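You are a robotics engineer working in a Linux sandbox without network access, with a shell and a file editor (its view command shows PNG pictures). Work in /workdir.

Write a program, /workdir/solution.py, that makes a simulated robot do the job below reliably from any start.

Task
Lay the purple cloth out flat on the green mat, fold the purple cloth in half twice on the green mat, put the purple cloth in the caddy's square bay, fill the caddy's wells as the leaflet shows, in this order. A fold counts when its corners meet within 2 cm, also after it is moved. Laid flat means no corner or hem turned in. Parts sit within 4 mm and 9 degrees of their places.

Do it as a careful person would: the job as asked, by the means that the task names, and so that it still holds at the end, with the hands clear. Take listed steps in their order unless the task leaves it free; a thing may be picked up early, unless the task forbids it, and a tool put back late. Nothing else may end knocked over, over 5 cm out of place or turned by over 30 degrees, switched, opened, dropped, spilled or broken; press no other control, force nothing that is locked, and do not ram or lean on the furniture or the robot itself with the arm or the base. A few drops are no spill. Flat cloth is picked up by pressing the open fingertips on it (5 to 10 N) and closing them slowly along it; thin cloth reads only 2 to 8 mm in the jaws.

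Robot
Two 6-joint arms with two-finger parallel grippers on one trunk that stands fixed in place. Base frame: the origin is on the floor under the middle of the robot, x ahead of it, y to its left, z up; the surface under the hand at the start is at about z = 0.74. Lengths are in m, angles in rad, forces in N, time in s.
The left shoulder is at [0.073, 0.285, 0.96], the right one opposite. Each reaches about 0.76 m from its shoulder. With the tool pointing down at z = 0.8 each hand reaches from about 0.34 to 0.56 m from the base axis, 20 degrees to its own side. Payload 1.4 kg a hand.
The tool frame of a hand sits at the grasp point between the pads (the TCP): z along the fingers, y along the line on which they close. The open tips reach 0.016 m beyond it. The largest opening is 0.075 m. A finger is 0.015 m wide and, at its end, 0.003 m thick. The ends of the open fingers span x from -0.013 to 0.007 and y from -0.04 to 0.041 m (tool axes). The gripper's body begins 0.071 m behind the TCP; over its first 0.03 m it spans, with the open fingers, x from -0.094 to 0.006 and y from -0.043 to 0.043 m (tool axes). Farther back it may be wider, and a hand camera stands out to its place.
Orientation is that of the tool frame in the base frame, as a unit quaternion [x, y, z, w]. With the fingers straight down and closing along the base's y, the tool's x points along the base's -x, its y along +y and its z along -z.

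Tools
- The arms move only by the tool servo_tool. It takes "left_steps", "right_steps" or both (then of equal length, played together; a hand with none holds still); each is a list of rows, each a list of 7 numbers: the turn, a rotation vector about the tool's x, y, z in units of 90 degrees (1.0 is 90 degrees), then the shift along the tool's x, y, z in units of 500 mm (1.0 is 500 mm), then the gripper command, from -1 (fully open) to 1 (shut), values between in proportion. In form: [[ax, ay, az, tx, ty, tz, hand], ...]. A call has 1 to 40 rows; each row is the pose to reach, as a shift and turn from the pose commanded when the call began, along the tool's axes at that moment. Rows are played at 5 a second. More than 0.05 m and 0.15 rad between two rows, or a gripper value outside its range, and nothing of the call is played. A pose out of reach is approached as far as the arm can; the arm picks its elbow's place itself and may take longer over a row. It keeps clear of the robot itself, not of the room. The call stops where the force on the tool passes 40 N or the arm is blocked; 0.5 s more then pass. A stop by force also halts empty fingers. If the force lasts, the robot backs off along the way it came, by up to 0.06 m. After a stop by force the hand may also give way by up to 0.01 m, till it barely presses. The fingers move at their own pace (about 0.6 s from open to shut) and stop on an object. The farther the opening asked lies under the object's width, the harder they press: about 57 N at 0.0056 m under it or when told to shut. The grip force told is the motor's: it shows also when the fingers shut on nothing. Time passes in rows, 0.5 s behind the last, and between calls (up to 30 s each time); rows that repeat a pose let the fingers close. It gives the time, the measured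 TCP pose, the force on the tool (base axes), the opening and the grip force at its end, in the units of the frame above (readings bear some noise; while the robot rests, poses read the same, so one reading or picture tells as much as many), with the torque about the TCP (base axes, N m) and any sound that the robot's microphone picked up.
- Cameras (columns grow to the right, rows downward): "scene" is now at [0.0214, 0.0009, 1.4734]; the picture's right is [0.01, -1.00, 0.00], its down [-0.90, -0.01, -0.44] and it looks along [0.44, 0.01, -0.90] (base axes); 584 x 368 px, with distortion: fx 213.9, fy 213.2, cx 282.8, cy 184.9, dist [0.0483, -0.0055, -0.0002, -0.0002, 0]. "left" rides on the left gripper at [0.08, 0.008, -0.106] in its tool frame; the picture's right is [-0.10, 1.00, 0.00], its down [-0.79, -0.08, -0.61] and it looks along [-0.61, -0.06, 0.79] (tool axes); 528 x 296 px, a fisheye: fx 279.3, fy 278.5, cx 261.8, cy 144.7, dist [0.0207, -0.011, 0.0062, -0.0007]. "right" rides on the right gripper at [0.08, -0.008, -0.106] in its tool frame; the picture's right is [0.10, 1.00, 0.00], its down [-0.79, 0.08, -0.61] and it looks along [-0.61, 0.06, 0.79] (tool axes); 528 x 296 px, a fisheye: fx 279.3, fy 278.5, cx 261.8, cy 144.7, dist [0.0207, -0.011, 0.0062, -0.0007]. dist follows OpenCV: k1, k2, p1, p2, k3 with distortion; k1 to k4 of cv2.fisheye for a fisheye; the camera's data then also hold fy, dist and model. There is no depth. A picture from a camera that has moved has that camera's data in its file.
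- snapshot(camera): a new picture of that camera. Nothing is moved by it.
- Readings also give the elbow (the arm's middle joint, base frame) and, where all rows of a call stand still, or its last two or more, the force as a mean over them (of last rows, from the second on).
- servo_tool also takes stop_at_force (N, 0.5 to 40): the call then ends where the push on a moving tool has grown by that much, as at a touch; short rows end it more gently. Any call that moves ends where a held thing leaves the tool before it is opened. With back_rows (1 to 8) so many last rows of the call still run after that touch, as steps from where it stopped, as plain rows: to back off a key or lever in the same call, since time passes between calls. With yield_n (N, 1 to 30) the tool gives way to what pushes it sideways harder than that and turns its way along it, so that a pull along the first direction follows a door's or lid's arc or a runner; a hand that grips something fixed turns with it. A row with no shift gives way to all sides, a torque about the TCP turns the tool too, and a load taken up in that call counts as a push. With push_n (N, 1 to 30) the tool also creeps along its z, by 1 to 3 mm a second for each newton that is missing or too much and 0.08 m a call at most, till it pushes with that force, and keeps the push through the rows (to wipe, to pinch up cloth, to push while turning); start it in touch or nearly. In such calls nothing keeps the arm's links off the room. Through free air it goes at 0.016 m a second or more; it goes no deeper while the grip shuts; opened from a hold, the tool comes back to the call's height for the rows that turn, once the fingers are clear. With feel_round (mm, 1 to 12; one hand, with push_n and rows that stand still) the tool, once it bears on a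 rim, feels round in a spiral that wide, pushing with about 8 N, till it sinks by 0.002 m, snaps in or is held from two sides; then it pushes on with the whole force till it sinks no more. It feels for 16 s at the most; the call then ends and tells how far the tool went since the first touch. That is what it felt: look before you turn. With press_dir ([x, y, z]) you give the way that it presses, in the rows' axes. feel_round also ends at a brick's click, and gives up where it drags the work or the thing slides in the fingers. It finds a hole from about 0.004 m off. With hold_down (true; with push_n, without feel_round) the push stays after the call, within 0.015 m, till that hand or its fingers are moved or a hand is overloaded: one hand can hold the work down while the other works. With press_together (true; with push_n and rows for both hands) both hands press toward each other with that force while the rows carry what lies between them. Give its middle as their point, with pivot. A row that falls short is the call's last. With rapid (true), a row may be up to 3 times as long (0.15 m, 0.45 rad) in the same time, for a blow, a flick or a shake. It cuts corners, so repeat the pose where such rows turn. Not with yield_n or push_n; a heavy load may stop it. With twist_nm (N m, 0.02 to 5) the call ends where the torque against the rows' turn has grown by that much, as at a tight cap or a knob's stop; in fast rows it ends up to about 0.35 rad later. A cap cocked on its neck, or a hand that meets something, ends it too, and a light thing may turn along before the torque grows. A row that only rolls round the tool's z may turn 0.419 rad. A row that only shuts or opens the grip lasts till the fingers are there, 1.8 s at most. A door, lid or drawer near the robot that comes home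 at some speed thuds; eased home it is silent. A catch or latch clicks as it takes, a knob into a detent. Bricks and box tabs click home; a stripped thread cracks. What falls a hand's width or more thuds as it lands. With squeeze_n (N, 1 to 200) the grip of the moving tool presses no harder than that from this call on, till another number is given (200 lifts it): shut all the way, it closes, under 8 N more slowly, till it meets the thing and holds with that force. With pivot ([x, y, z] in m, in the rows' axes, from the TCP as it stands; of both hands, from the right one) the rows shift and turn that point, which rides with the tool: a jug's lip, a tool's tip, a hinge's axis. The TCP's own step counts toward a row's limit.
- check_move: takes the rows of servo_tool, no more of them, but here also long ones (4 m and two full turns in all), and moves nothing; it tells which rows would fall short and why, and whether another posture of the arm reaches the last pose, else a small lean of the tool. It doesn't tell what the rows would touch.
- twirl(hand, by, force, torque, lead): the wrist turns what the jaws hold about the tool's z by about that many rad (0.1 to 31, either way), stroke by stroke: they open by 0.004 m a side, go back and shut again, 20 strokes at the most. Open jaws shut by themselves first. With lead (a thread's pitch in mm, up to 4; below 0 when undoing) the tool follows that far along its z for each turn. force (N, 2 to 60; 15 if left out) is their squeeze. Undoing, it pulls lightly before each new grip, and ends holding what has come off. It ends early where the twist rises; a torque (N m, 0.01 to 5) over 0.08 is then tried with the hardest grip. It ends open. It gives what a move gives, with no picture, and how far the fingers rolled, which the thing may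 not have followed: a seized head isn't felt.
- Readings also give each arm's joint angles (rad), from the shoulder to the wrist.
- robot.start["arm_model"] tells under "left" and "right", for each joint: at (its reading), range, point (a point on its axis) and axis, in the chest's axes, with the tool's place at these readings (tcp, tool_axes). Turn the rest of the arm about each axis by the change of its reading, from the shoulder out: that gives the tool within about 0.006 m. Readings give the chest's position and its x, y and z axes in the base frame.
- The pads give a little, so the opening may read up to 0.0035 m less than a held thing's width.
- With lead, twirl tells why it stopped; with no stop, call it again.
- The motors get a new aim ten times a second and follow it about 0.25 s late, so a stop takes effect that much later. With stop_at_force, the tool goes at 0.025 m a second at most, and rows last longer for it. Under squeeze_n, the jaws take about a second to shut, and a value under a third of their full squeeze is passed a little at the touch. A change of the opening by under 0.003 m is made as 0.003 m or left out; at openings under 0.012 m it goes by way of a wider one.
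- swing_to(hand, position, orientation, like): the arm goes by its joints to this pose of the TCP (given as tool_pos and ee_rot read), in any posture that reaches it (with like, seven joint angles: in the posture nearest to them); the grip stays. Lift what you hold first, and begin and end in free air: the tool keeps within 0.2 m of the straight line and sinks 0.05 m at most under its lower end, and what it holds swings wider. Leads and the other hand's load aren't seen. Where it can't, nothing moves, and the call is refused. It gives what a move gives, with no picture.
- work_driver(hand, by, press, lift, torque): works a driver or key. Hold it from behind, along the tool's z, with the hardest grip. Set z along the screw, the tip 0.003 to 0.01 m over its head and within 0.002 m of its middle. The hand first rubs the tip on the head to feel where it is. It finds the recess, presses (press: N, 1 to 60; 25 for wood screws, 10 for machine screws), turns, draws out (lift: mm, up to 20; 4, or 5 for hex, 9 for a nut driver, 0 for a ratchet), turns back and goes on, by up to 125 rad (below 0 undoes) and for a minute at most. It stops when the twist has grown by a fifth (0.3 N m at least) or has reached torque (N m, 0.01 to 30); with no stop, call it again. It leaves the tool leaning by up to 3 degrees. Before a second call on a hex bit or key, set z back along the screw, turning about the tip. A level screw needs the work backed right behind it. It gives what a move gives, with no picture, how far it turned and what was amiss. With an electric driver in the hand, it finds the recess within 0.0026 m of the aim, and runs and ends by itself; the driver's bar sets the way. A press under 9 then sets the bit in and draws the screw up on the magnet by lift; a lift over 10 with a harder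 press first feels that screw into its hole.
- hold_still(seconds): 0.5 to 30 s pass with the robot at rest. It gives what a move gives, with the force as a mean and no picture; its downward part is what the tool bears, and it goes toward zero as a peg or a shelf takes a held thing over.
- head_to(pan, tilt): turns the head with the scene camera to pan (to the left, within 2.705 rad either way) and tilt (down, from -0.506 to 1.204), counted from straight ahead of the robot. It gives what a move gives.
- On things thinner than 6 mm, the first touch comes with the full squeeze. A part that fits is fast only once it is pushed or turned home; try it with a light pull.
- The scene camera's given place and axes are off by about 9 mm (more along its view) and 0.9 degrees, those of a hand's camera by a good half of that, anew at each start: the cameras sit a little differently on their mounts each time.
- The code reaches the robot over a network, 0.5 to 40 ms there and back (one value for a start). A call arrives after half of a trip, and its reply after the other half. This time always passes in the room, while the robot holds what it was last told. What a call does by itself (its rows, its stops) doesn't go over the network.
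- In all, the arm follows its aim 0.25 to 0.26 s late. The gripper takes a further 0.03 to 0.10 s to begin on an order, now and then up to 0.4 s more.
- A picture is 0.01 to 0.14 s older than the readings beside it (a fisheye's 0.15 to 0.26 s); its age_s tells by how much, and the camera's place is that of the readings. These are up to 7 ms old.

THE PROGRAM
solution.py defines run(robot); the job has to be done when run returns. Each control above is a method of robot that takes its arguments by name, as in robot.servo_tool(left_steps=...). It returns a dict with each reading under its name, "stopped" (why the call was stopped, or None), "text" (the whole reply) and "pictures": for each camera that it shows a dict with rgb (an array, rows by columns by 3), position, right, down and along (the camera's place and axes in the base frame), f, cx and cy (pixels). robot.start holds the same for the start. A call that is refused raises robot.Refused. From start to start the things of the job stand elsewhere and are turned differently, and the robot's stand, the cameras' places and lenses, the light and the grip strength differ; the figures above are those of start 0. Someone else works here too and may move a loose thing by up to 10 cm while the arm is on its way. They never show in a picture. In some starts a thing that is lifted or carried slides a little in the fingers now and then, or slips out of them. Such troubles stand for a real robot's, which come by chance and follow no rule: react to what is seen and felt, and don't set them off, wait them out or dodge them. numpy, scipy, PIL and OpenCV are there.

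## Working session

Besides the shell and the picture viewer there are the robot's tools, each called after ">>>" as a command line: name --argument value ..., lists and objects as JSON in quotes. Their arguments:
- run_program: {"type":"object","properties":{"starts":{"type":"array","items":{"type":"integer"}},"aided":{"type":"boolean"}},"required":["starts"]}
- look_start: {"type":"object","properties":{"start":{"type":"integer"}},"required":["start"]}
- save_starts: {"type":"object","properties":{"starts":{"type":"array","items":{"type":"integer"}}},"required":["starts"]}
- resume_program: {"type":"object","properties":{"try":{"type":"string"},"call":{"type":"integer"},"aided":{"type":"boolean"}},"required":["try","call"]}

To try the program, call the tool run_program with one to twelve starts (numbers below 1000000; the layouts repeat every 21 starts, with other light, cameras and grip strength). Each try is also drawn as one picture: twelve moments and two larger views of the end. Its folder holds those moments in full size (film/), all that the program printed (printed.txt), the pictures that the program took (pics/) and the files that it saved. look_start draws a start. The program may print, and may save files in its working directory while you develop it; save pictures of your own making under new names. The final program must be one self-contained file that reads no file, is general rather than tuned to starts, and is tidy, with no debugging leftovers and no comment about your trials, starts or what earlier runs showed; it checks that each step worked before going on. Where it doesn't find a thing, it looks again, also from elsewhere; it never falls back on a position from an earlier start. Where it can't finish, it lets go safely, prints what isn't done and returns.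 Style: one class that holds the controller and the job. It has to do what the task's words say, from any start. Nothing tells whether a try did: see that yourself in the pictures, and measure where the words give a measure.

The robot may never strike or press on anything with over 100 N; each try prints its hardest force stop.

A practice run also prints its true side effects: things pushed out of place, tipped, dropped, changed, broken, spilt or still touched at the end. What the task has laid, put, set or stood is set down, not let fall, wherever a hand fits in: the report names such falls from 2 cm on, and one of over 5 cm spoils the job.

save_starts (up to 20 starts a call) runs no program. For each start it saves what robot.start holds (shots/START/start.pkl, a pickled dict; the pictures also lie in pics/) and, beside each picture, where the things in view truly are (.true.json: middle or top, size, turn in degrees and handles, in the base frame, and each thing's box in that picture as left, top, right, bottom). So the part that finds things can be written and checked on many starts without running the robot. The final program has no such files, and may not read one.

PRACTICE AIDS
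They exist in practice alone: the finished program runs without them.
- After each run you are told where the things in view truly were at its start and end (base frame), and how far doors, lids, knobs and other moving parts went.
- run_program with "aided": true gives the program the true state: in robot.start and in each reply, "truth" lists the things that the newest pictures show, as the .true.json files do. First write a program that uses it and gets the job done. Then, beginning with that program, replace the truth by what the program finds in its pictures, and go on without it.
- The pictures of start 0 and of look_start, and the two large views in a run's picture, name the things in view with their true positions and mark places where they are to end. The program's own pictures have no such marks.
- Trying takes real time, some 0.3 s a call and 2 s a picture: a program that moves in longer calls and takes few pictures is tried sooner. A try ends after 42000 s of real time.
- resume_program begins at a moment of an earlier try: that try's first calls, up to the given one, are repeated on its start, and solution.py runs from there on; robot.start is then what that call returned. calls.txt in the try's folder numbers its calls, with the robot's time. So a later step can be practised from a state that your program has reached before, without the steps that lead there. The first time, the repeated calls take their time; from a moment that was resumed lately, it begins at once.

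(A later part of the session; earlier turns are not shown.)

>>> run_program --starts '[1024,1025,1026,1027,1028,1029,1030,1031,1032,1033,1034,1035]' --aided false

```text
start 1024: the program ran to its end; ended at 611 s after 382 calls; force stops 0; side effects: none; picture: runs/236_start1024/film.png
truly, at the start (base frame, m): purple cloth middle [0.491, -0.181, 0.749], its own corners [[0.589, -0.226, 0.762], [0.309, -0.16, 0.766], [0.366, -0.162, 0.748], [0.654, -0.126, 0.743]], 43% lying open; green mat top [0.507, 0.113, 0.741], turned -83.0 degrees; caddy's square bay top [0.595, -0.359, 0.745], turned -83.0 degrees; wax tin middle [0.443, -0.525, 0.76], turned 32.0 degrees; chrome paste tin middle [0.366, -0.461, 0.76], turned -83.0 degrees; alloy polish bottle middle [0.317, -0.226, 0.782], turned -176.0 degrees; touch-up paint bottle middle [0.447, -0.423, 0.77], turned -144.0 degrees; visor spray bottle middle [0.449, -0.604, 0.785], turned -143.0 degrees; saddle soap bottle middle [0.365, -0.397, 0.78], turned 143.0 degrees; spoke brush middle [0.441, -0.335, 0.777], turned 30.0 degrees
truly, at the end (base frame, m): purple cloth middle [0.589, -0.362, 0.758], its own corners [[0.498, -0.303, 0.758], [0.507, -0.312, 0.754], [0.507, -0.308, 0.748], [0.507, -0.321, 0.766]], 27% lying open; green mat top [0.507, 0.113, 0.741], turned -83.0 degrees; caddy's square bay top [0.595, -0.358, 0.745], turned -83.0 degrees; wax tin middle [0.549, -0.491, 0.765], turned 42.0 degrees; chrome paste tin middle [0.612, -0.484, 0.765], turned -101.0 degrees; alloy polish bottle middle [0.669, -0.476, 0.787], turned 115.0 degrees; touch-up paint bottle middle [0.548, -0.552, 0.775], turned -154.0 degrees; visor spray bottle middle [0.634, -0.542, 0.79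], turned -110.0 degrees; saddle soap bottle middle [0.681, -0.536, 0.785], turned 133.0 degrees; spoke brush middle [0.589, -0.547, 0.782], turned 11.0 degrees; orange t-shirt middle [0.318, 0.481, 0.778], its own corners (two of the hem, then the upper outer ends) [[0.245, 0.472, 0.741], [0.314, 0.494, 0.741], [0.382, 0.393, 0.741], [0.258, 0.558, 0.741]], the middle of its top edge [0.397, 0.48, 0.747], 19% lying open

start 1025: the program ran to its end; ended at 613 s after 383 calls; force stops 0; side effects: none; picture: runs/236_start1025/film.png
truly, at the start (base frame, m): purple cloth middle [0.489, 0.094, 0.749], its own corners [[0.573, 0.027, 0.762], [0.317, 0.157, 0.766], [0.371, 0.142, 0.748], [0.659, 0.109, 0.743]], 43% lying open; green mat top [0.574, 0.376, 0.741], turned -97.0 degrees; caddy's square bay top [0.547, -0.103, 0.745], turned -97.0 degrees; wax tin middle [0.394, -0.046, 0.76], turned 115.0 degrees; chrome paste tin middle [0.305, -0.215, 0.76], turned 105.0 degrees; alloy polish bottle middle [0.362, -0.145, 0.782], turned 16.0 degrees; touch-up paint bottle middle [0.297, -0.124, 0.77], turned 53.0 degrees; visor spray bottle middle [0.376, -0.301, 0.785], turned -156.0 degrees; saddle soap bottle middle [0.306, -0.041, 0.78], turned -69.0 degrees; spoke brush middle [0.387, -0.24, 0.777], turned -69.0 degrees; caddy middle [0.54, -0.163, 0.755], turned -97.0 degrees
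truly, at the end (base frame, m): purple cloth middle [0.535, -0.107, 0.758], its own corners [[0.465, -0.03, 0.772], [0.464, -0.041, 0.757], [0.469, -0.04, 0.749], [0.468, -0.043, 0.772]], 26% lying open; green mat top [0.574, 0.376, 0.741], turned -97.0 degrees; caddy's square bay top [0.547, -0.103, 0.745], turned -97.0 degrees; wax tin middle [0.471, -0.222, 0.765], turned 88.0 degrees; chrome paste tin middle [0.533, -0.229, 0.765], turned 77.0 degrees; alloy polish bottle middle [0.591, -0.235, 0.787], turned -5.0 degrees; touch-up paint bottle middle [0.456, -0.28, 0.775], turned 10.0 degrees; visor spray bottle middle [0.542, -0.291, 0.79], turned -156.0 degrees; saddle soap bottle middle [0.589, -0.295, 0.785], turned -115.0 degrees; spoke brush middle [0.497, -0.285, 0.782], turned -70.0 degrees

start 1026: the program ran to its end; ended at 580 s after 376 calls; force stops 0; side effects: none; picture: runs/236_start1026/film.png
truly, at the start (base frame, m): purple cloth middle [0.411, -0.176, 0.749], its own corners [[0.506, -0.225, 0.762], [0.229, -0.147, 0.766], [0.286, -0.151, 0.748], [0.575, -0.127, 0.743]], 43% lying open; green mat top [0.439, 0.118, 0.741], turned -85.0 degrees; caddy's square bay top [0.506, -0.357, 0.745], turned -85.0 degrees; wax tin middle [0.338, -0.324, 0.76], turned -78.0 degrees; chrome paste tin middle [0.366, -0.425, 0.76], turned -81.0 degrees; alloy polish bottle middle [0.304, -0.437, 0.782], turned -162.0 degrees; touch-up paint bottle middle [0.307, -0.499, 0.77], turned 21.0 degrees; visor spray bottle middle [0.368, -0.494, 0.785], turned -38.0 degrees; saddle soap bottle middle [0.232, -0.352, 0.78], turned 24.0 degrees; spoke brush middle [0.323, -0.564, 0.777], turned 166.0 degrees; caddy middle [0.511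, -0.418, 0.755], turned -85.0 degrees
truly, at the end (base frame, m): purple cloth middle [0.51, -0.352, 0.757], its own corners [[0.432, -0.282, 0.758], [0.43, -0.287, 0.754], [0.434, -0.288, 0.748], [0.433, -0.295, 0.766]], 27% lying open; green mat top [0.439, 0.118, 0.741], turned -85.0 degrees; caddy's square bay top [0.506, -0.357, 0.745], turned -85.0 degrees; wax tin middle [0.458, -0.487, 0.765], turned -98.0 degrees; chrome paste tin middle [0.518, -0.482, 0.765], turned -80.0 degrees; alloy polish bottle middle [0.575, -0.478, 0.787], turned -143.0 degrees; touch-up paint bottle middle [0.452, -0.548, 0.775], turned 35.0 degrees; visor spray bottle middle [0.538, -0.542, 0.79], turned -33.0 degrees; saddle soap bottle middle [0.586, -0.538, 0.785], turned 85.0 degrees; spoke brush middle [0.494, -0.545, 0.782], turned -179.0 degrees; orange t-shirt middle [0.265, 0.493, 0.778], its own corners (two of the hem, then the upper outer ends) [[0.191, 0.487, 0.741], [0.261, 0.506, 0.741], [0.326, 0.403, 0.741], [0.208, 0.572, 0.741]], the middle of its top edge [0.344, 0.489, 0.747], 19% lying open

start 1027: the program ran to its end; ended at 1157 s after 715 calls; force stops 0; side effects: none; picture: runs/236_start1027/film.png
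truly, at the start (base frame, m): purple cloth middle [0.477, 0.059, 0.749], its own corners [[0.584, 0.065, 0.762], [0.306, -0.009, 0.766], [0.357, 0.016, 0.748], [0.594, 0.184, 0.743]], 43% lying open; green mat top [0.352, 0.326, 0.741], turned -55.0 degrees; caddy's square bay top [0.651, -0.049, 0.745], turned -55.0 degrees; wax tin middle [0.549, -0.165, 0.76], turned -64.0 degrees; chrome paste tin middle [0.569, -0.356, 0.76], turned 127.0 degrees; alloy polish bottle middle [0.506, -0.255, 0.782], turned -2.0 degrees; touch-up paint bottle middle [0.423, -0.13, 0.77], turned 67.0 degrees; visor spray bottle middle [0.578, -0.227, 0.785], turned 84.0 degrees; saddle soap bottle middle [0.474, -0.201, 0.78], turned 53.0 degrees; spoke brush middle [0.474, -0.079, 0.777], turned 132.0 degrees
truly, at the end (base frame, m): purple cloth middle [0.644, -0.058, 0.758], its own corners [[0.547, -0.023, 0.761], [0.552, -0.013, 0.758], [0.558, -0.024, 0.749], [0.55, -0.02, 0.767]], 26% lying open; green mat top [0.352, 0.326, 0.741], turned -55.0 degrees; caddy's square bay top [0.64, -0.062, 0.745], turned -68.0 degrees; wax tin middle [0.632, -0.2, 0.765], turned -29.0 degrees; chrome paste tin middle [0.688, -0.181, 0.765], turned 118.0 degrees; alloy polish bottle middle [0.742, -0.157, 0.787], turned -17.0 degrees; touch-up paint bottle middle [0.645, -0.26, 0.775], turned 41.0 degrees; visor spray bottle middle [0.724, -0.229, 0.79], turned 28.0 degrees; saddle soap bottle middle [0.769, -0.211, 0.785], turned 37.0 degrees; spoke brush middle [0.683, -0.245, 0.782], turned 107.0 degrees; orange t-shirt middle [0.011, 0.561, 0.778], its own corners (two of the hem, then the upper outer ends) [[-0.048, 0.518, 0.741], [0.002, 0.57, 0.741], [0.11, 0.514, 0.741],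 [-0.077, 0.6, 0.741]], the middle of its top edge [0.082, 0.598, 0.747], 19% lying open; folded yellow t-shirt middle [0.196, 0.702, 0.771], turned -54.0 degrees; folded blue t-shirt middle [0.209, 0.702, 0.75], turned -56.0 degrees
Trying again, as the wax tin is no longer under the hand.
Trying again, as the visor spray bottle slipped out of the fingers.
Trying again, as the visor spray bottle slipped out of the fingers.

start 1028: the program ran to its end; ended at 698 s after 440 calls; force stops 0; side effects: none; picture: runs/236_start1028/film.png
truly, at the start (base frame, m): purple cloth middle [0.516, -0.191, 0.749], its own corners [[0.617, -0.229, 0.762], [0.333, -0.183, 0.766], [0.389, -0.181, 0.748], [0.674, -0.124, 0.743]], 43% lying open; green mat top [0.511, 0.104, 0.741], turned -79.0 degrees; caddy's square bay top [0.631, -0.36, 0.745], turned -79.0 degrees; wax tin middle [0.493, -0.434, 0.76], turned -71.0 degrees; chrome paste tin middle [0.487, -0.528, 0.76], turned -114.0 degrees; alloy polish bottle middle [0.471, -0.35, 0.782], turned 72.0 degrees; touch-up paint bottle middle [0.429, -0.458, 0.77], turned 133.0 degrees; visor spray bottle middle [0.402, -0.535, 0.785], turned 51.0 degrees; saddle soap bottle middle [0.359, -0.311, 0.78], turned 93.0 degrees; spoke brush middle [0.479, -0.604, 0.777], turned 114.0 degrees
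truly, at the end (base frame, m): purple cloth middle [0.621, -0.361, 0.758], its own corners [[0.539, -0.3, 0.759], [0.547, -0.291, 0.756], [0.55, -0.303, 0.748], [0.536, -0.3, 0.764]], 27% lying open; green mat top [0.511, 0.104, 0.741], turned -79.0 degrees; caddy's square bay top [0.622, -0.363, 0.745], turned -86.0 degrees; wax tin middle [0.572, -0.492, 0.765], turned -71.0 degrees; chrome paste tin middle [0.631, -0.488, 0.765], turned -73.0 degrees; alloy polish bottle middle [0.691, -0.486, 0.787], turned 31.0 degrees; touch-up paint bottle middle [0.566, -0.554, 0.775], turned 125.0 degrees; visor spray bottle middle [0.652, -0.55, 0.79], turned 71.0 degrees; saddle soap bottle middle [0.699, -0.545, 0.785], turned 73.0 degrees; spoke brush middle [0.606, -0.551, 0.782], turned 138.0 degrees; orange t-shirt middle [0.296, 0.458, 0.777], its own corners (two of the hem, then the upper outer ends) [[0.223, 0.443, 0.741], [0.291, 0.47, 0.741], [0.366, 0.374, 0.741], [0.231, 0.529, 0.741]], the middle of its top edge [0.375, 0.462, 0.747], 19% lying open

start 1029: the program ran to its end; ended at 586 s after 372 calls; force stops 0; side effects: none; picture: runs/236_start1029/film.png
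truly, at the start (base frame, m): purple cloth middle [0.394, -0.103, 0.749], its own corners [[0.497, -0.137, 0.762], [0.211, -0.103, 0.766], [0.267, -0.099, 0.748], [0.549, -0.03, 0.743]], 43% lying open; green mat top [0.376, 0.191, 0.741], turned -77.0 degrees; caddy's square bay top [0.517, -0.268, 0.745], turned -77.0 degrees; wax tin middle [0.316, -0.39, 0.76], turned 96.0 degrees; chrome paste tin middle [0.383, -0.455, 0.76], turned -109.0 degrees; alloy polish bottle middle [0.378, -0.337, 0.782], turned -143.0 degrees; touch-up paint bottle middle [0.245, -0.412, 0.77], turned -130.0 degrees; visor spray bottle middle [0.303, -0.475, 0.785], turned 6.0 degrees; saddle soap bottle middle [0.279, -0.329, 0.78], turned 141.0 degrees; spoke brush middle [0.241, -0.201, 0.777], turned -31.0 degrees
truly, at the end (base frame, m): purple cloth middle [0.509, -0.274, 0.758], its own corners [[0.416, -0.231, 0.76], [0.419, -0.217, 0.758], [0.426, -0.232, 0.748], [0.42, -0.23, 0.771]], 27% lying open; green mat top [0.376, 0.191, 0.741], turned -77.0 degrees; caddy's square bay top [0.517, -0.268, 0.745], turned -77.0 degrees; wax tin middle [0.487, -0.404, 0.765], turned 119.0 degrees; chrome paste tin middle [0.548, -0.39, 0.765], turned -93.0 degrees; alloy polish bottle middle [0.604, -0.376, 0.787], turned -145.0 degrees; touch-up paint bottle middle [0.493, -0.465, 0.775], turned 164.0 degrees; visor spray bottle middle [0.577, -0.445, 0.79], turned 44.0 degrees; saddle soap bottle middle [0.624, -0.434, 0.785], turned -156.0 degrees; spoke brush middle [0.534, -0.455, 0.782], turned -123.0 degrees; orange t-shirt middle [0.146, 0.535, 0.778], its own corners (two of the hem, then the upper outer ends) [[0.075, 0.517, 0.741], [0.141, 0.547, 0.741], [0.22,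 0.455, 0.741], [0.078, 0.604, 0.741]], the middle of its top edge [0.225, 0.543, 0.747], 19% lying open; folded yellow t-shirt middle [0.369, 0.599, 0.771], turned -75.0 degrees; folded blue t-shirt middle [0.382, 0.594, 0.75], turned -78.0 degrees

start 1030: the program ran to its end; ended at 589 s after 389 calls; force stops 0; side effects: none; picture: runs/236_start1030/film.png
truly, at the start (base frame, m): purple cloth middle [0.424, -0.208, 0.749], its own corners [[0.522, -0.254, 0.762], [0.242, -0.185, 0.766], [0.299, -0.187, 0.748], [0.587, -0.154, 0.743]], 43% lying open; green mat top [0.443, 0.086, 0.741], turned -84.0 degrees; caddy's square bay top [0.526, -0.386, 0.745], turned -84.0 degrees; wax tin middle [0.265, -0.42, 0.76], turned 27.0 degrees; chrome paste tin middle [0.364, -0.424, 0.76], turned 151.0 degrees; alloy polish bottle middle [0.278, -0.541, 0.782], turned 158.0 degrees; touch-up paint bottle middle [0.348, -0.5, 0.77], turned -160.0 degrees; visor spray bottle middle [0.312, -0.651, 0.785], turned 32.0 degrees; saddle soap bottle middle [0.374, -0.335, 0.78], turned 28.0 degrees; spoke brush middle [0.405, -0.608, 0.777], turned 71.0 degrees; caddy middle [0.532, -0.446, 0.755], turned -84.0 degrees
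truly, at the end (base frame, m): purple cloth middle [0.529, -0.385, 0.758], its own corners [[0.45, -0.317, 0.759], [0.447, -0.321, 0.755], [0.448, -0.333, 0.748], [0.454, -0.324, 0.766]], 27% lying open; green mat top [0.443, 0.086, 0.741], turned -84.0 degrees; caddy's square bay top [0.526, -0.386, 0.745], turned -84.0 degrees; wax tin middle [0.48, -0.518, 0.765], turned 76.0 degrees; chrome paste tin middle [0.54, -0.511, 0.765], turned 149.0 degrees; alloy polish bottle middle [0.598, -0.504, 0.787], turned -157.0 degrees; touch-up paint bottle middle [0.48, -0.579, 0.775], turned -159.0 degrees; visor spray bottle middle [0.563, -0.569, 0.79], turned 76.0 degrees; saddle soap bottle middle [0.61, -0.563, 0.785], turned 19.0 degrees; spoke brush middle [0.519, -0.574, 0.782], turned 91.0 degrees; orange t-shirt middle [0.257, 0.456, 0.778], its own corners (two of the hem, then the upper outer ends) [[0.184, 0.448, 0.741], [0.253, 0.469, 0.741], [0.321, 0.368, 0.741], [0.198, 0.534, 0.741]], the middle of its top edge [0.336, 0.455, 0.747], 19% lying open
Trying again, as the wax tin slipped out of the fingers.

start 1031: the program ran to its end; ended at 660 s after 412 calls; force stops 1, the hardest at 40 N; side effects: none; picture: runs/236_start1031/film.png
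truly, at the start (base frame, m): purple cloth middle [0.501, 0.01, 0.749], its own corners [[0.594, -0.045, 0.762], [0.322, 0.05, 0.766], [0.378, 0.042, 0.748], [0.668, 0.048, 0.743]], 43% lying open; green mat top [0.548, 0.301, 0.741], turned -89.0 degrees; caddy's square bay top [0.585, -0.177, 0.745], turned -89.0 degrees; wax tin middle [0.412, -0.128, 0.76], turned -57.0 degrees; chrome paste tin middle [0.372, -0.392, 0.76], turned -126.0 degrees; alloy polish bottle middle [0.427, -0.319, 0.782], turned -61.0 degrees; touch-up paint bottle middle [0.361, -0.295, 0.77], turned 110.0 degrees; visor spray bottle middle [0.364, -0.221, 0.785], turned -42.0 degrees; saddle soap bottle middle [0.31, -0.083, 0.78], turned 64.0 degrees; spoke brush middle [0.422, -0.212, 0.777], turned 42.0 degrees
truly, at the end (base frame, m): purple cloth middle [0.582, -0.177, 0.758], its own corners [[0.508, -0.105, 0.761], [0.516, -0.096, 0.758], [0.517, -0.107, 0.748], [0.516, -0.104, 0.772]], 27% lying open; green mat top [0.548, 0.301, 0.741], turned -89.0 degrees; caddy's square bay top [0.585, -0.177, 0.745], turned -89.0 degrees; wax tin middle [0.525, -0.304, 0.765], turned -84.0 degrees; chrome paste tin middle [0.587, -0.303, 0.765], turned -117.0 degrees; alloy polish bottle middle [0.646, -0.303, 0.787], turned -58.0 degrees; touch-up paint bottle middle [0.52, -0.364, 0.775], turned 100.0 degrees; visor spray bottle middle [0.605, -0.363, 0.79], turned -62.0 degrees; saddle soap bottle middle [0.653, -0.362, 0.785], turned 33.0 degrees; spoke brush middle [0.56, -0.364, 0.782], turned 20.0 degrees; orange t-shirt middle [0.397, 0.687, 0.778], its own corners (two of the hem, then the upper outer ends) [[0.324, 0.685, 0.741], [0.395, 0.7, 0.741], [0.453, 0.592, 0.741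], [0.346, 0.769, 0.741]], the middle of its top edge [0.477, 0.678, 0.747], 19% lying open
Trying again, as a corner of the cloth was missed or bunched up.

start 1032: the program ran to its end; ended at 624 s after 411 calls; force stops 0; side effects: none; picture: runs/236_start1032/film.png
truly, at the start (base frame, m): purple cloth middle [0.547, 0.027, 0.749], its own corners [[0.631, -0.041, 0.762], [0.375, 0.091, 0.766], [0.43, 0.075, 0.748], [0.718, 0.041, 0.743]], 43% lying open; green mat top [0.633, 0.309, 0.741], turned -97.0 degrees; caddy's square bay top [0.605, -0.17, 0.745], turned -97.0 degrees; wax tin middle [0.457, -0.186, 0.76], turned -97.0 degrees; chrome paste tin middle [0.376, -0.358, 0.76], turned -109.0 degrees; alloy polish bottle middle [0.419, -0.284, 0.782], turned -168.0 degrees; touch-up paint bottle middle [0.451, -0.083, 0.77], turned -45.0 degrees; visor spray bottle middle [0.367, -0.117, 0.785], turned 2.0 degrees; saddle soap bottle middle [0.354, -0.186, 0.78], turned 33.0 degrees; spoke brush middle [0.329, -0.271, 0.777], turned 82.0 degrees
truly, at the end (base frame, m): purple cloth middle [0.596, -0.169, 0.758], its own corners [[0.525, -0.095, 0.759], [0.541, -0.087, 0.756], [0.538, -0.09, 0.748], [0.521, -0.101, 0.773]], 27% lying open; green mat top [0.633, 0.309, 0.741], turned -97.0 degrees; caddy's square bay top [0.605, -0.17, 0.745], turned -97.0 degrees; wax tin middle [0.528, -0.287, 0.765], turned -111.0 degrees; chrome paste tin middle [0.591, -0.295, 0.765], turned -99.0 degrees; alloy polish bottle middle [0.647, -0.303, 0.787], turned -171.0 degrees; touch-up paint bottle middle [0.514, -0.347, 0.775], turned -80.0 degrees; visor spray bottle middle [0.599, -0.357, 0.79], turned -36.0 degrees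; saddle soap bottle middle [0.647, -0.363, 0.785], turned 22.0 degrees; spoke brush middle [0.554, -0.353, 0.782], turned 69.0 degrees
Trying again, as the fingers missed a layer of the cloth.

start 1033: the program ran to its end; ended at 835 s after 471 calls; force stops 0; side effects: none; picture: runs/236_start1033/film.png
truly, at the start (base frame, m): purple cloth middle [0.485, 0.067, 0.749], its own corners [[0.561, -0.01, 0.762], [0.322, 0.151, 0.766], [0.375, 0.129, 0.748], [0.656, 0.061, 0.743]], 43% lying open; green mat top [0.604, 0.336, 0.741], turned -104.0 degrees; caddy's square bay top [0.519, -0.136, 0.745], turned -104.0 degrees; wax tin middle [0.35, -0.135, 0.76], turned 37.0 degrees; chrome paste tin middle [0.296, -0.302, 0.76], turned -45.0 degrees; alloy polish bottle middle [0.336, -0.237, 0.782], turned -118.0 degrees; touch-up paint bottle middle [0.283, -0.121, 0.77], turned 80.0 degrees; visor spray bottle middle [0.225, -0.309, 0.785], turned 80.0 degrees; saddle soap bottle middle [0.289, -0.025, 0.78], turned -131.0 degrees; spoke brush middle [0.202, -0.25, 0.777], turned 137.0 degrees; caddy middle [0.504, -0.195, 0.755], turned -104.0 degrees
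truly, at the end (base frame, m): purple cloth middle [0.445, 0.328, 0.75], its own corners [[0.379, 0.168, 0.748], [0.527, 0.431, 0.744], [0.547, 0.47, 0.744], [0.485, 0.182, 0.744]], 53% lying open; green mat top [0.604, 0.336, 0.741], turned -104.0 degrees; caddy's square bay top [0.519, -0.136, 0.745], turned -104.0 degrees; wax tin middle [0.35, -0.135, 0.76], turned 37.0 degrees; chrome paste tin middle [0.296, -0.302, 0.76], turned -45.0 degrees; alloy polish bottle middle [0.336, -0.237, 0.782], turned -118.0 degrees; touch-up paint bottle middle [0.283, -0.121, 0.77], turned 80.0 degrees; visor spray bottle middle [0.225, -0.309, 0.785], turned 80.0 degrees; saddle soap bottle middle [0.289, -0.025, 0.78], turned -131.0 degrees; spoke brush middle [0.202, -0.25, 0.777], turned 137.0 degrees
Trying again, as a corner of the cloth was missed or bunched up.
Trying again, as the cloth is not where it was expected.
Trying again, as a corner of the cloth is not where it was expected.
Trying again, as the right hand missed its corner of the cloth.
Trying again, as the left hand missed its corner of the cloth.
Trying again, as the right hand missed its corner of the cloth.
Not done: folding and stowing the cloth, filling the wells (the cloth could not be laid flat).

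start 1034: the program ran to its end; ended at 665 s after 398 calls; force stops 0; side effects: none; picture: runs/236_start1034/film.png
truly, at the start (base frame, m): purple cloth middle [0.496, 0.03, 0.749], its own corners [[0.598, -0.005, 0.762], [0.313, 0.033, 0.766], [0.369, 0.037, 0.748], [0.652, 0.101, 0.743]], 43% lying open; green mat top [0.483, 0.324, 0.741], turned -77.0 degrees; caddy's square bay top [0.617, -0.136, 0.745], turned -77.0 degrees; wax tin middle [0.435, -0.325, 0.76], turned 78.0 degrees; chrome paste tin middle [0.519, -0.397, 0.76], turned 119.0 degrees; alloy polish bottle middle [0.332, -0.085, 0.782], turned -128.0 degrees; touch-up paint bottle middle [0.457, -0.171, 0.77], turned 120.0 degrees; visor spray bottle middle [0.402, -0.161, 0.785], turned -155.0 degrees; saddle soap bottle middle [0.453, -0.089, 0.78], turned -150.0 degrees; spoke brush middle [0.43, -0.229, 0.777], turned -91.0 degrees
truly, at the end (base frame, m): purple cloth middle [0.61, -0.137, 0.757], its own corners [[0.532, -0.072, 0.759], [0.525, -0.079, 0.756], [0.528, -0.083, 0.748], [0.519, -0.09, 0.763]], 28% lying open; green mat top [0.483, 0.324, 0.741], turned -77.0 degrees; caddy's square bay top [0.616, -0.136, 0.745], turned -77.0 degrees; wax tin middle [0.586, -0.273, 0.765], turned 84.0 degrees; chrome paste tin middle [0.644, -0.259, 0.765], turned 136.0 degrees; alloy polish bottle middle [0.702, -0.246, 0.787], turned -161.0 degrees; touch-up paint bottle middle [0.589, -0.333, 0.775], turned 116.0 degrees; visor spray bottle middle [0.674, -0.314, 0.79], turned -178.0 degrees; saddle soap bottle middle [0.72, -0.304, 0.785], turned 172.0 degrees; spoke brush middle [0.63, -0.324, 0.782], turned -107.0 degrees; orange t-shirt middle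 [0.258, 0.672, 0.778], its own corners (two of the hem, then the upper outer ends) [[0.186, 0.655, 0.741], [0.252, 0.684, 0.741], [0.331, 0.591, 0.741], [0.191, 0.742, 0.741]], the middle of its top edge [0.337, 0.679, 0.747], 19% lying open

start 1035: the program ran to its end; ended at 633 s after 391 calls; force stops 0; side effects: none; picture: runs/236_start1035/film.png
truly, at the start (base frame, m): purple cloth middle [0.402, -0.211, 0.749], its own corners [[0.491, -0.272, 0.762], [0.225, -0.161, 0.766], [0.281, -0.172, 0.748], [0.571, -0.183, 0.743]], 43% lying open; green mat top [0.465, 0.076, 0.741], turned -92.0 degrees; caddy's square bay top [0.475, -0.403, 0.745], turned -92.0 degrees; wax tin middle [0.285, -0.437, 0.76], turned 117.0 degrees; chrome paste tin middle [0.298, -0.593, 0.76], turned 167.0 degrees; alloy polish bottle middle [0.216, -0.639, 0.782], turned -40.0 degrees; touch-up paint bottle middle [0.237, -0.309, 0.77], turned 69.0 degrees; visor spray bottle middle [0.25, -0.529, 0.785], turned 114.0 degrees; saddle soap bottle middle [0.312, -0.524, 0.78], turned -96.0 degrees; spoke brush middle [0.217, -0.38, 0.777], turned -76.0 degrees; caddy middle [0.473, -0.464, 0.755], turned -92.0 degrees; polishing kit leaflet middle [0.704, -0.385, 0.873], turned -90.0 degrees
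truly, at the end (base frame, m): purple cloth middle [0.471, -0.397, 0.758], its own corners [[0.398, -0.327, 0.759], [0.402, -0.32, 0.755], [0.404, -0.333, 0.748], [0.391, -0.334, 0.765]], 27% lying open; green mat top [0.465, 0.076, 0.741], turned -92.0 degrees; caddy's square bay top [0.475, -0.403, 0.745], turned -92.0 degrees; wax tin middle [0.408, -0.526, 0.765], turned 139.0 degrees; chrome paste tin middle [0.47, -0.528, 0.765], turned -171.0 degrees; alloy polish bottle middle [0.529, -0.531, 0.787], turned 0.0 degrees; touch-up paint bottle middle [0.398, -0.586, 0.775], turned -38.0 degrees; visor spray bottle middle [0.484, -0.59, 0.79], turned 167.0 degrees; saddle soap bottle middle [0.532, -0.592, 0.785], turned -96.0 degrees; spoke brush middle [0.441, -0.589, 0.782], turned -133.0 degrees; orange t-shirt middle [0.337, 0.47, 0.778], its own corners (two of the hem, then the upper outer ends) [[0.264, 0.473, 0.741], [0.335, 0.484, 0.741], [0.387, 0.373, 0.741], [0.29, 0.556, 0.741]], the middle of its top edge [0.415, 0.457, 0.747], 19% lying open
Trying again, as the spoke brush is no longer under the hand.
```

```bash
cd /workdir && ls runs/236_start1033 && cat > dev/gaps236.py <<'E'
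import numpy as np, itertools
C={1024:[[0.498, -0.303, 0.758], [0.507, -0.312, 0.754], [0.507, -0.308, 0.748], [0.507, -0.321, 0.766]],
1025:[[0.465, -0.03, 0.772], [0.464, -0.041, 0.757], [0.469, -0.04, 0.749], [0.468, -0.043, 0.772]],
1026:[[0.432, -0.282, 0.758], [0.43, -0.287, 0.754], [0.434, -0.288, 0.748], [0.433, -0.295, 0.766]],
1027:[[0.547, -0.023, 0.761], [0.552, -0.013, 0.758], [0.558, -0.024, 0.749], [0.55, -0.02, 0.767]],
1028:[[0.539, -0.3, 0.759], [0.547, -0.291, 0.756], [0.55, -0.303, 0.748], [0.536, -0.3, 0.764]],
1029:[[0.416, -0.231, 0.76], [0.419, -0.217, 0.758], [0.426, -0.232, 0.748], [0.42, -0.23, 0.771]],
1030:[[0.45, -0.317, 0.759], [0.447, -0.321, 0.755], [0.448, -0.333, 0.748], [0.454, -0.324, 0.766]],
1031:[[0.508, -0.105, 0.761], [0.516, -0.096, 0.758], [0.517, -0.107, 0.748], [0.516, -0.104, 0.772]],
1032:[[0.525, -0.095, 0.759], [0.541, -0.087, 0.756], [0.538, -0.09, 0.748], [0.521, -0.101, 0.773]],
1034:[[0.532, -0.072, 0.759], [0.525, -0.079, 0.756], [0.528, -0.083, 0.748], [0.519, -0.09, 0.763]],
1035:[[0.398, -0.327, 0.759], [0.402, -0.32, 0.755], [0.404, -0.333, 0.748], [0.391, -0.334, 0.765]]}
for k,c in C.items():
    c=np.array(c)
    print(k,' '.join('%d%d:%4.1f/%4.1f'%(i,j,1e3*np.linalg.norm((c[i]-c[j])[:2]),1e3*np.linalg.norm(c[i]-c[j])) for i,j in itertools.combinations(range(4),2)))
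E
python3 dev/gaps236.py; wc -l src/*.py
```

```text
calls.txt
film
film.png
pics
printed.txt
solution.py
1024 01:12.7/13.3 02:10.3/14.4 03:20.1/21.7 12: 4.0/ 7.2 13: 9.0/15.0 23:13.0/22.2
1025 01:11.0/18.6 02:10.8/25.4 03:13.3/13.3 12: 5.1/ 9.5 13: 4.5/15.7 23: 3.2/23.2
1026 01: 5.4/ 6.7 02: 6.3/11.8 03:13.0/15.3 12: 4.1/ 7.3 13: 8.5/14.7 23: 7.1/19.3
1027 01:11.2/11.6 02:11.0/16.3 03: 4.2/ 7.3 12:12.5/15.4 13: 7.3/11.6 23: 8.9/20.1
1028 01:12.0/12.4 02:11.4/15.8 03: 3.0/ 5.8 12:12.4/14.7 13:14.2/16.3 23:14.3/21.5
1029 01:14.3/14.5 02:10.0/15.7 03: 4.1/11.7 12:16.6/19.3 13:13.0/18.4 23: 6.3/23.9
1030 01: 5.0/ 6.4 02:16.1/19.5 03: 8.1/10.7 12:12.0/13.9 13: 7.6/13.4 23:10.8/21.0
1031 01:12.0/12.4 02: 9.2/15.9 03: 8.1/13.6 12:11.0/14.9 13: 8.0/16.1 23: 3.2/24.2
1032 01:17.9/18.1 02:13.9/17.7 03: 7.2/15.7 12: 4.2/ 9.1 13:24.4/29.7 23:20.2/32.2
1034 01: 9.9/10.3 02:11.7/16.1 03:22.2/22.6 12: 5.0/ 9.4 13:12.5/14.4 23:11.4/18.8
1035 01: 8.1/ 9.0 02: 8.5/13.9 03: 9.9/11.6 12:13.2/14.9 13:17.8/20.4 23:13.0/21.4
   114 src/p0_head.py
   261 src/p1_geo.py
   416 src/p2_vis.py
   350 src/p3_ctl.py
   102 src/p3z_world.py
   510 src/p4_cloth.py
   342 src/p5_parts.py
    32 src/p6_job.py
     4 src/tail.py
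  2131 total
```

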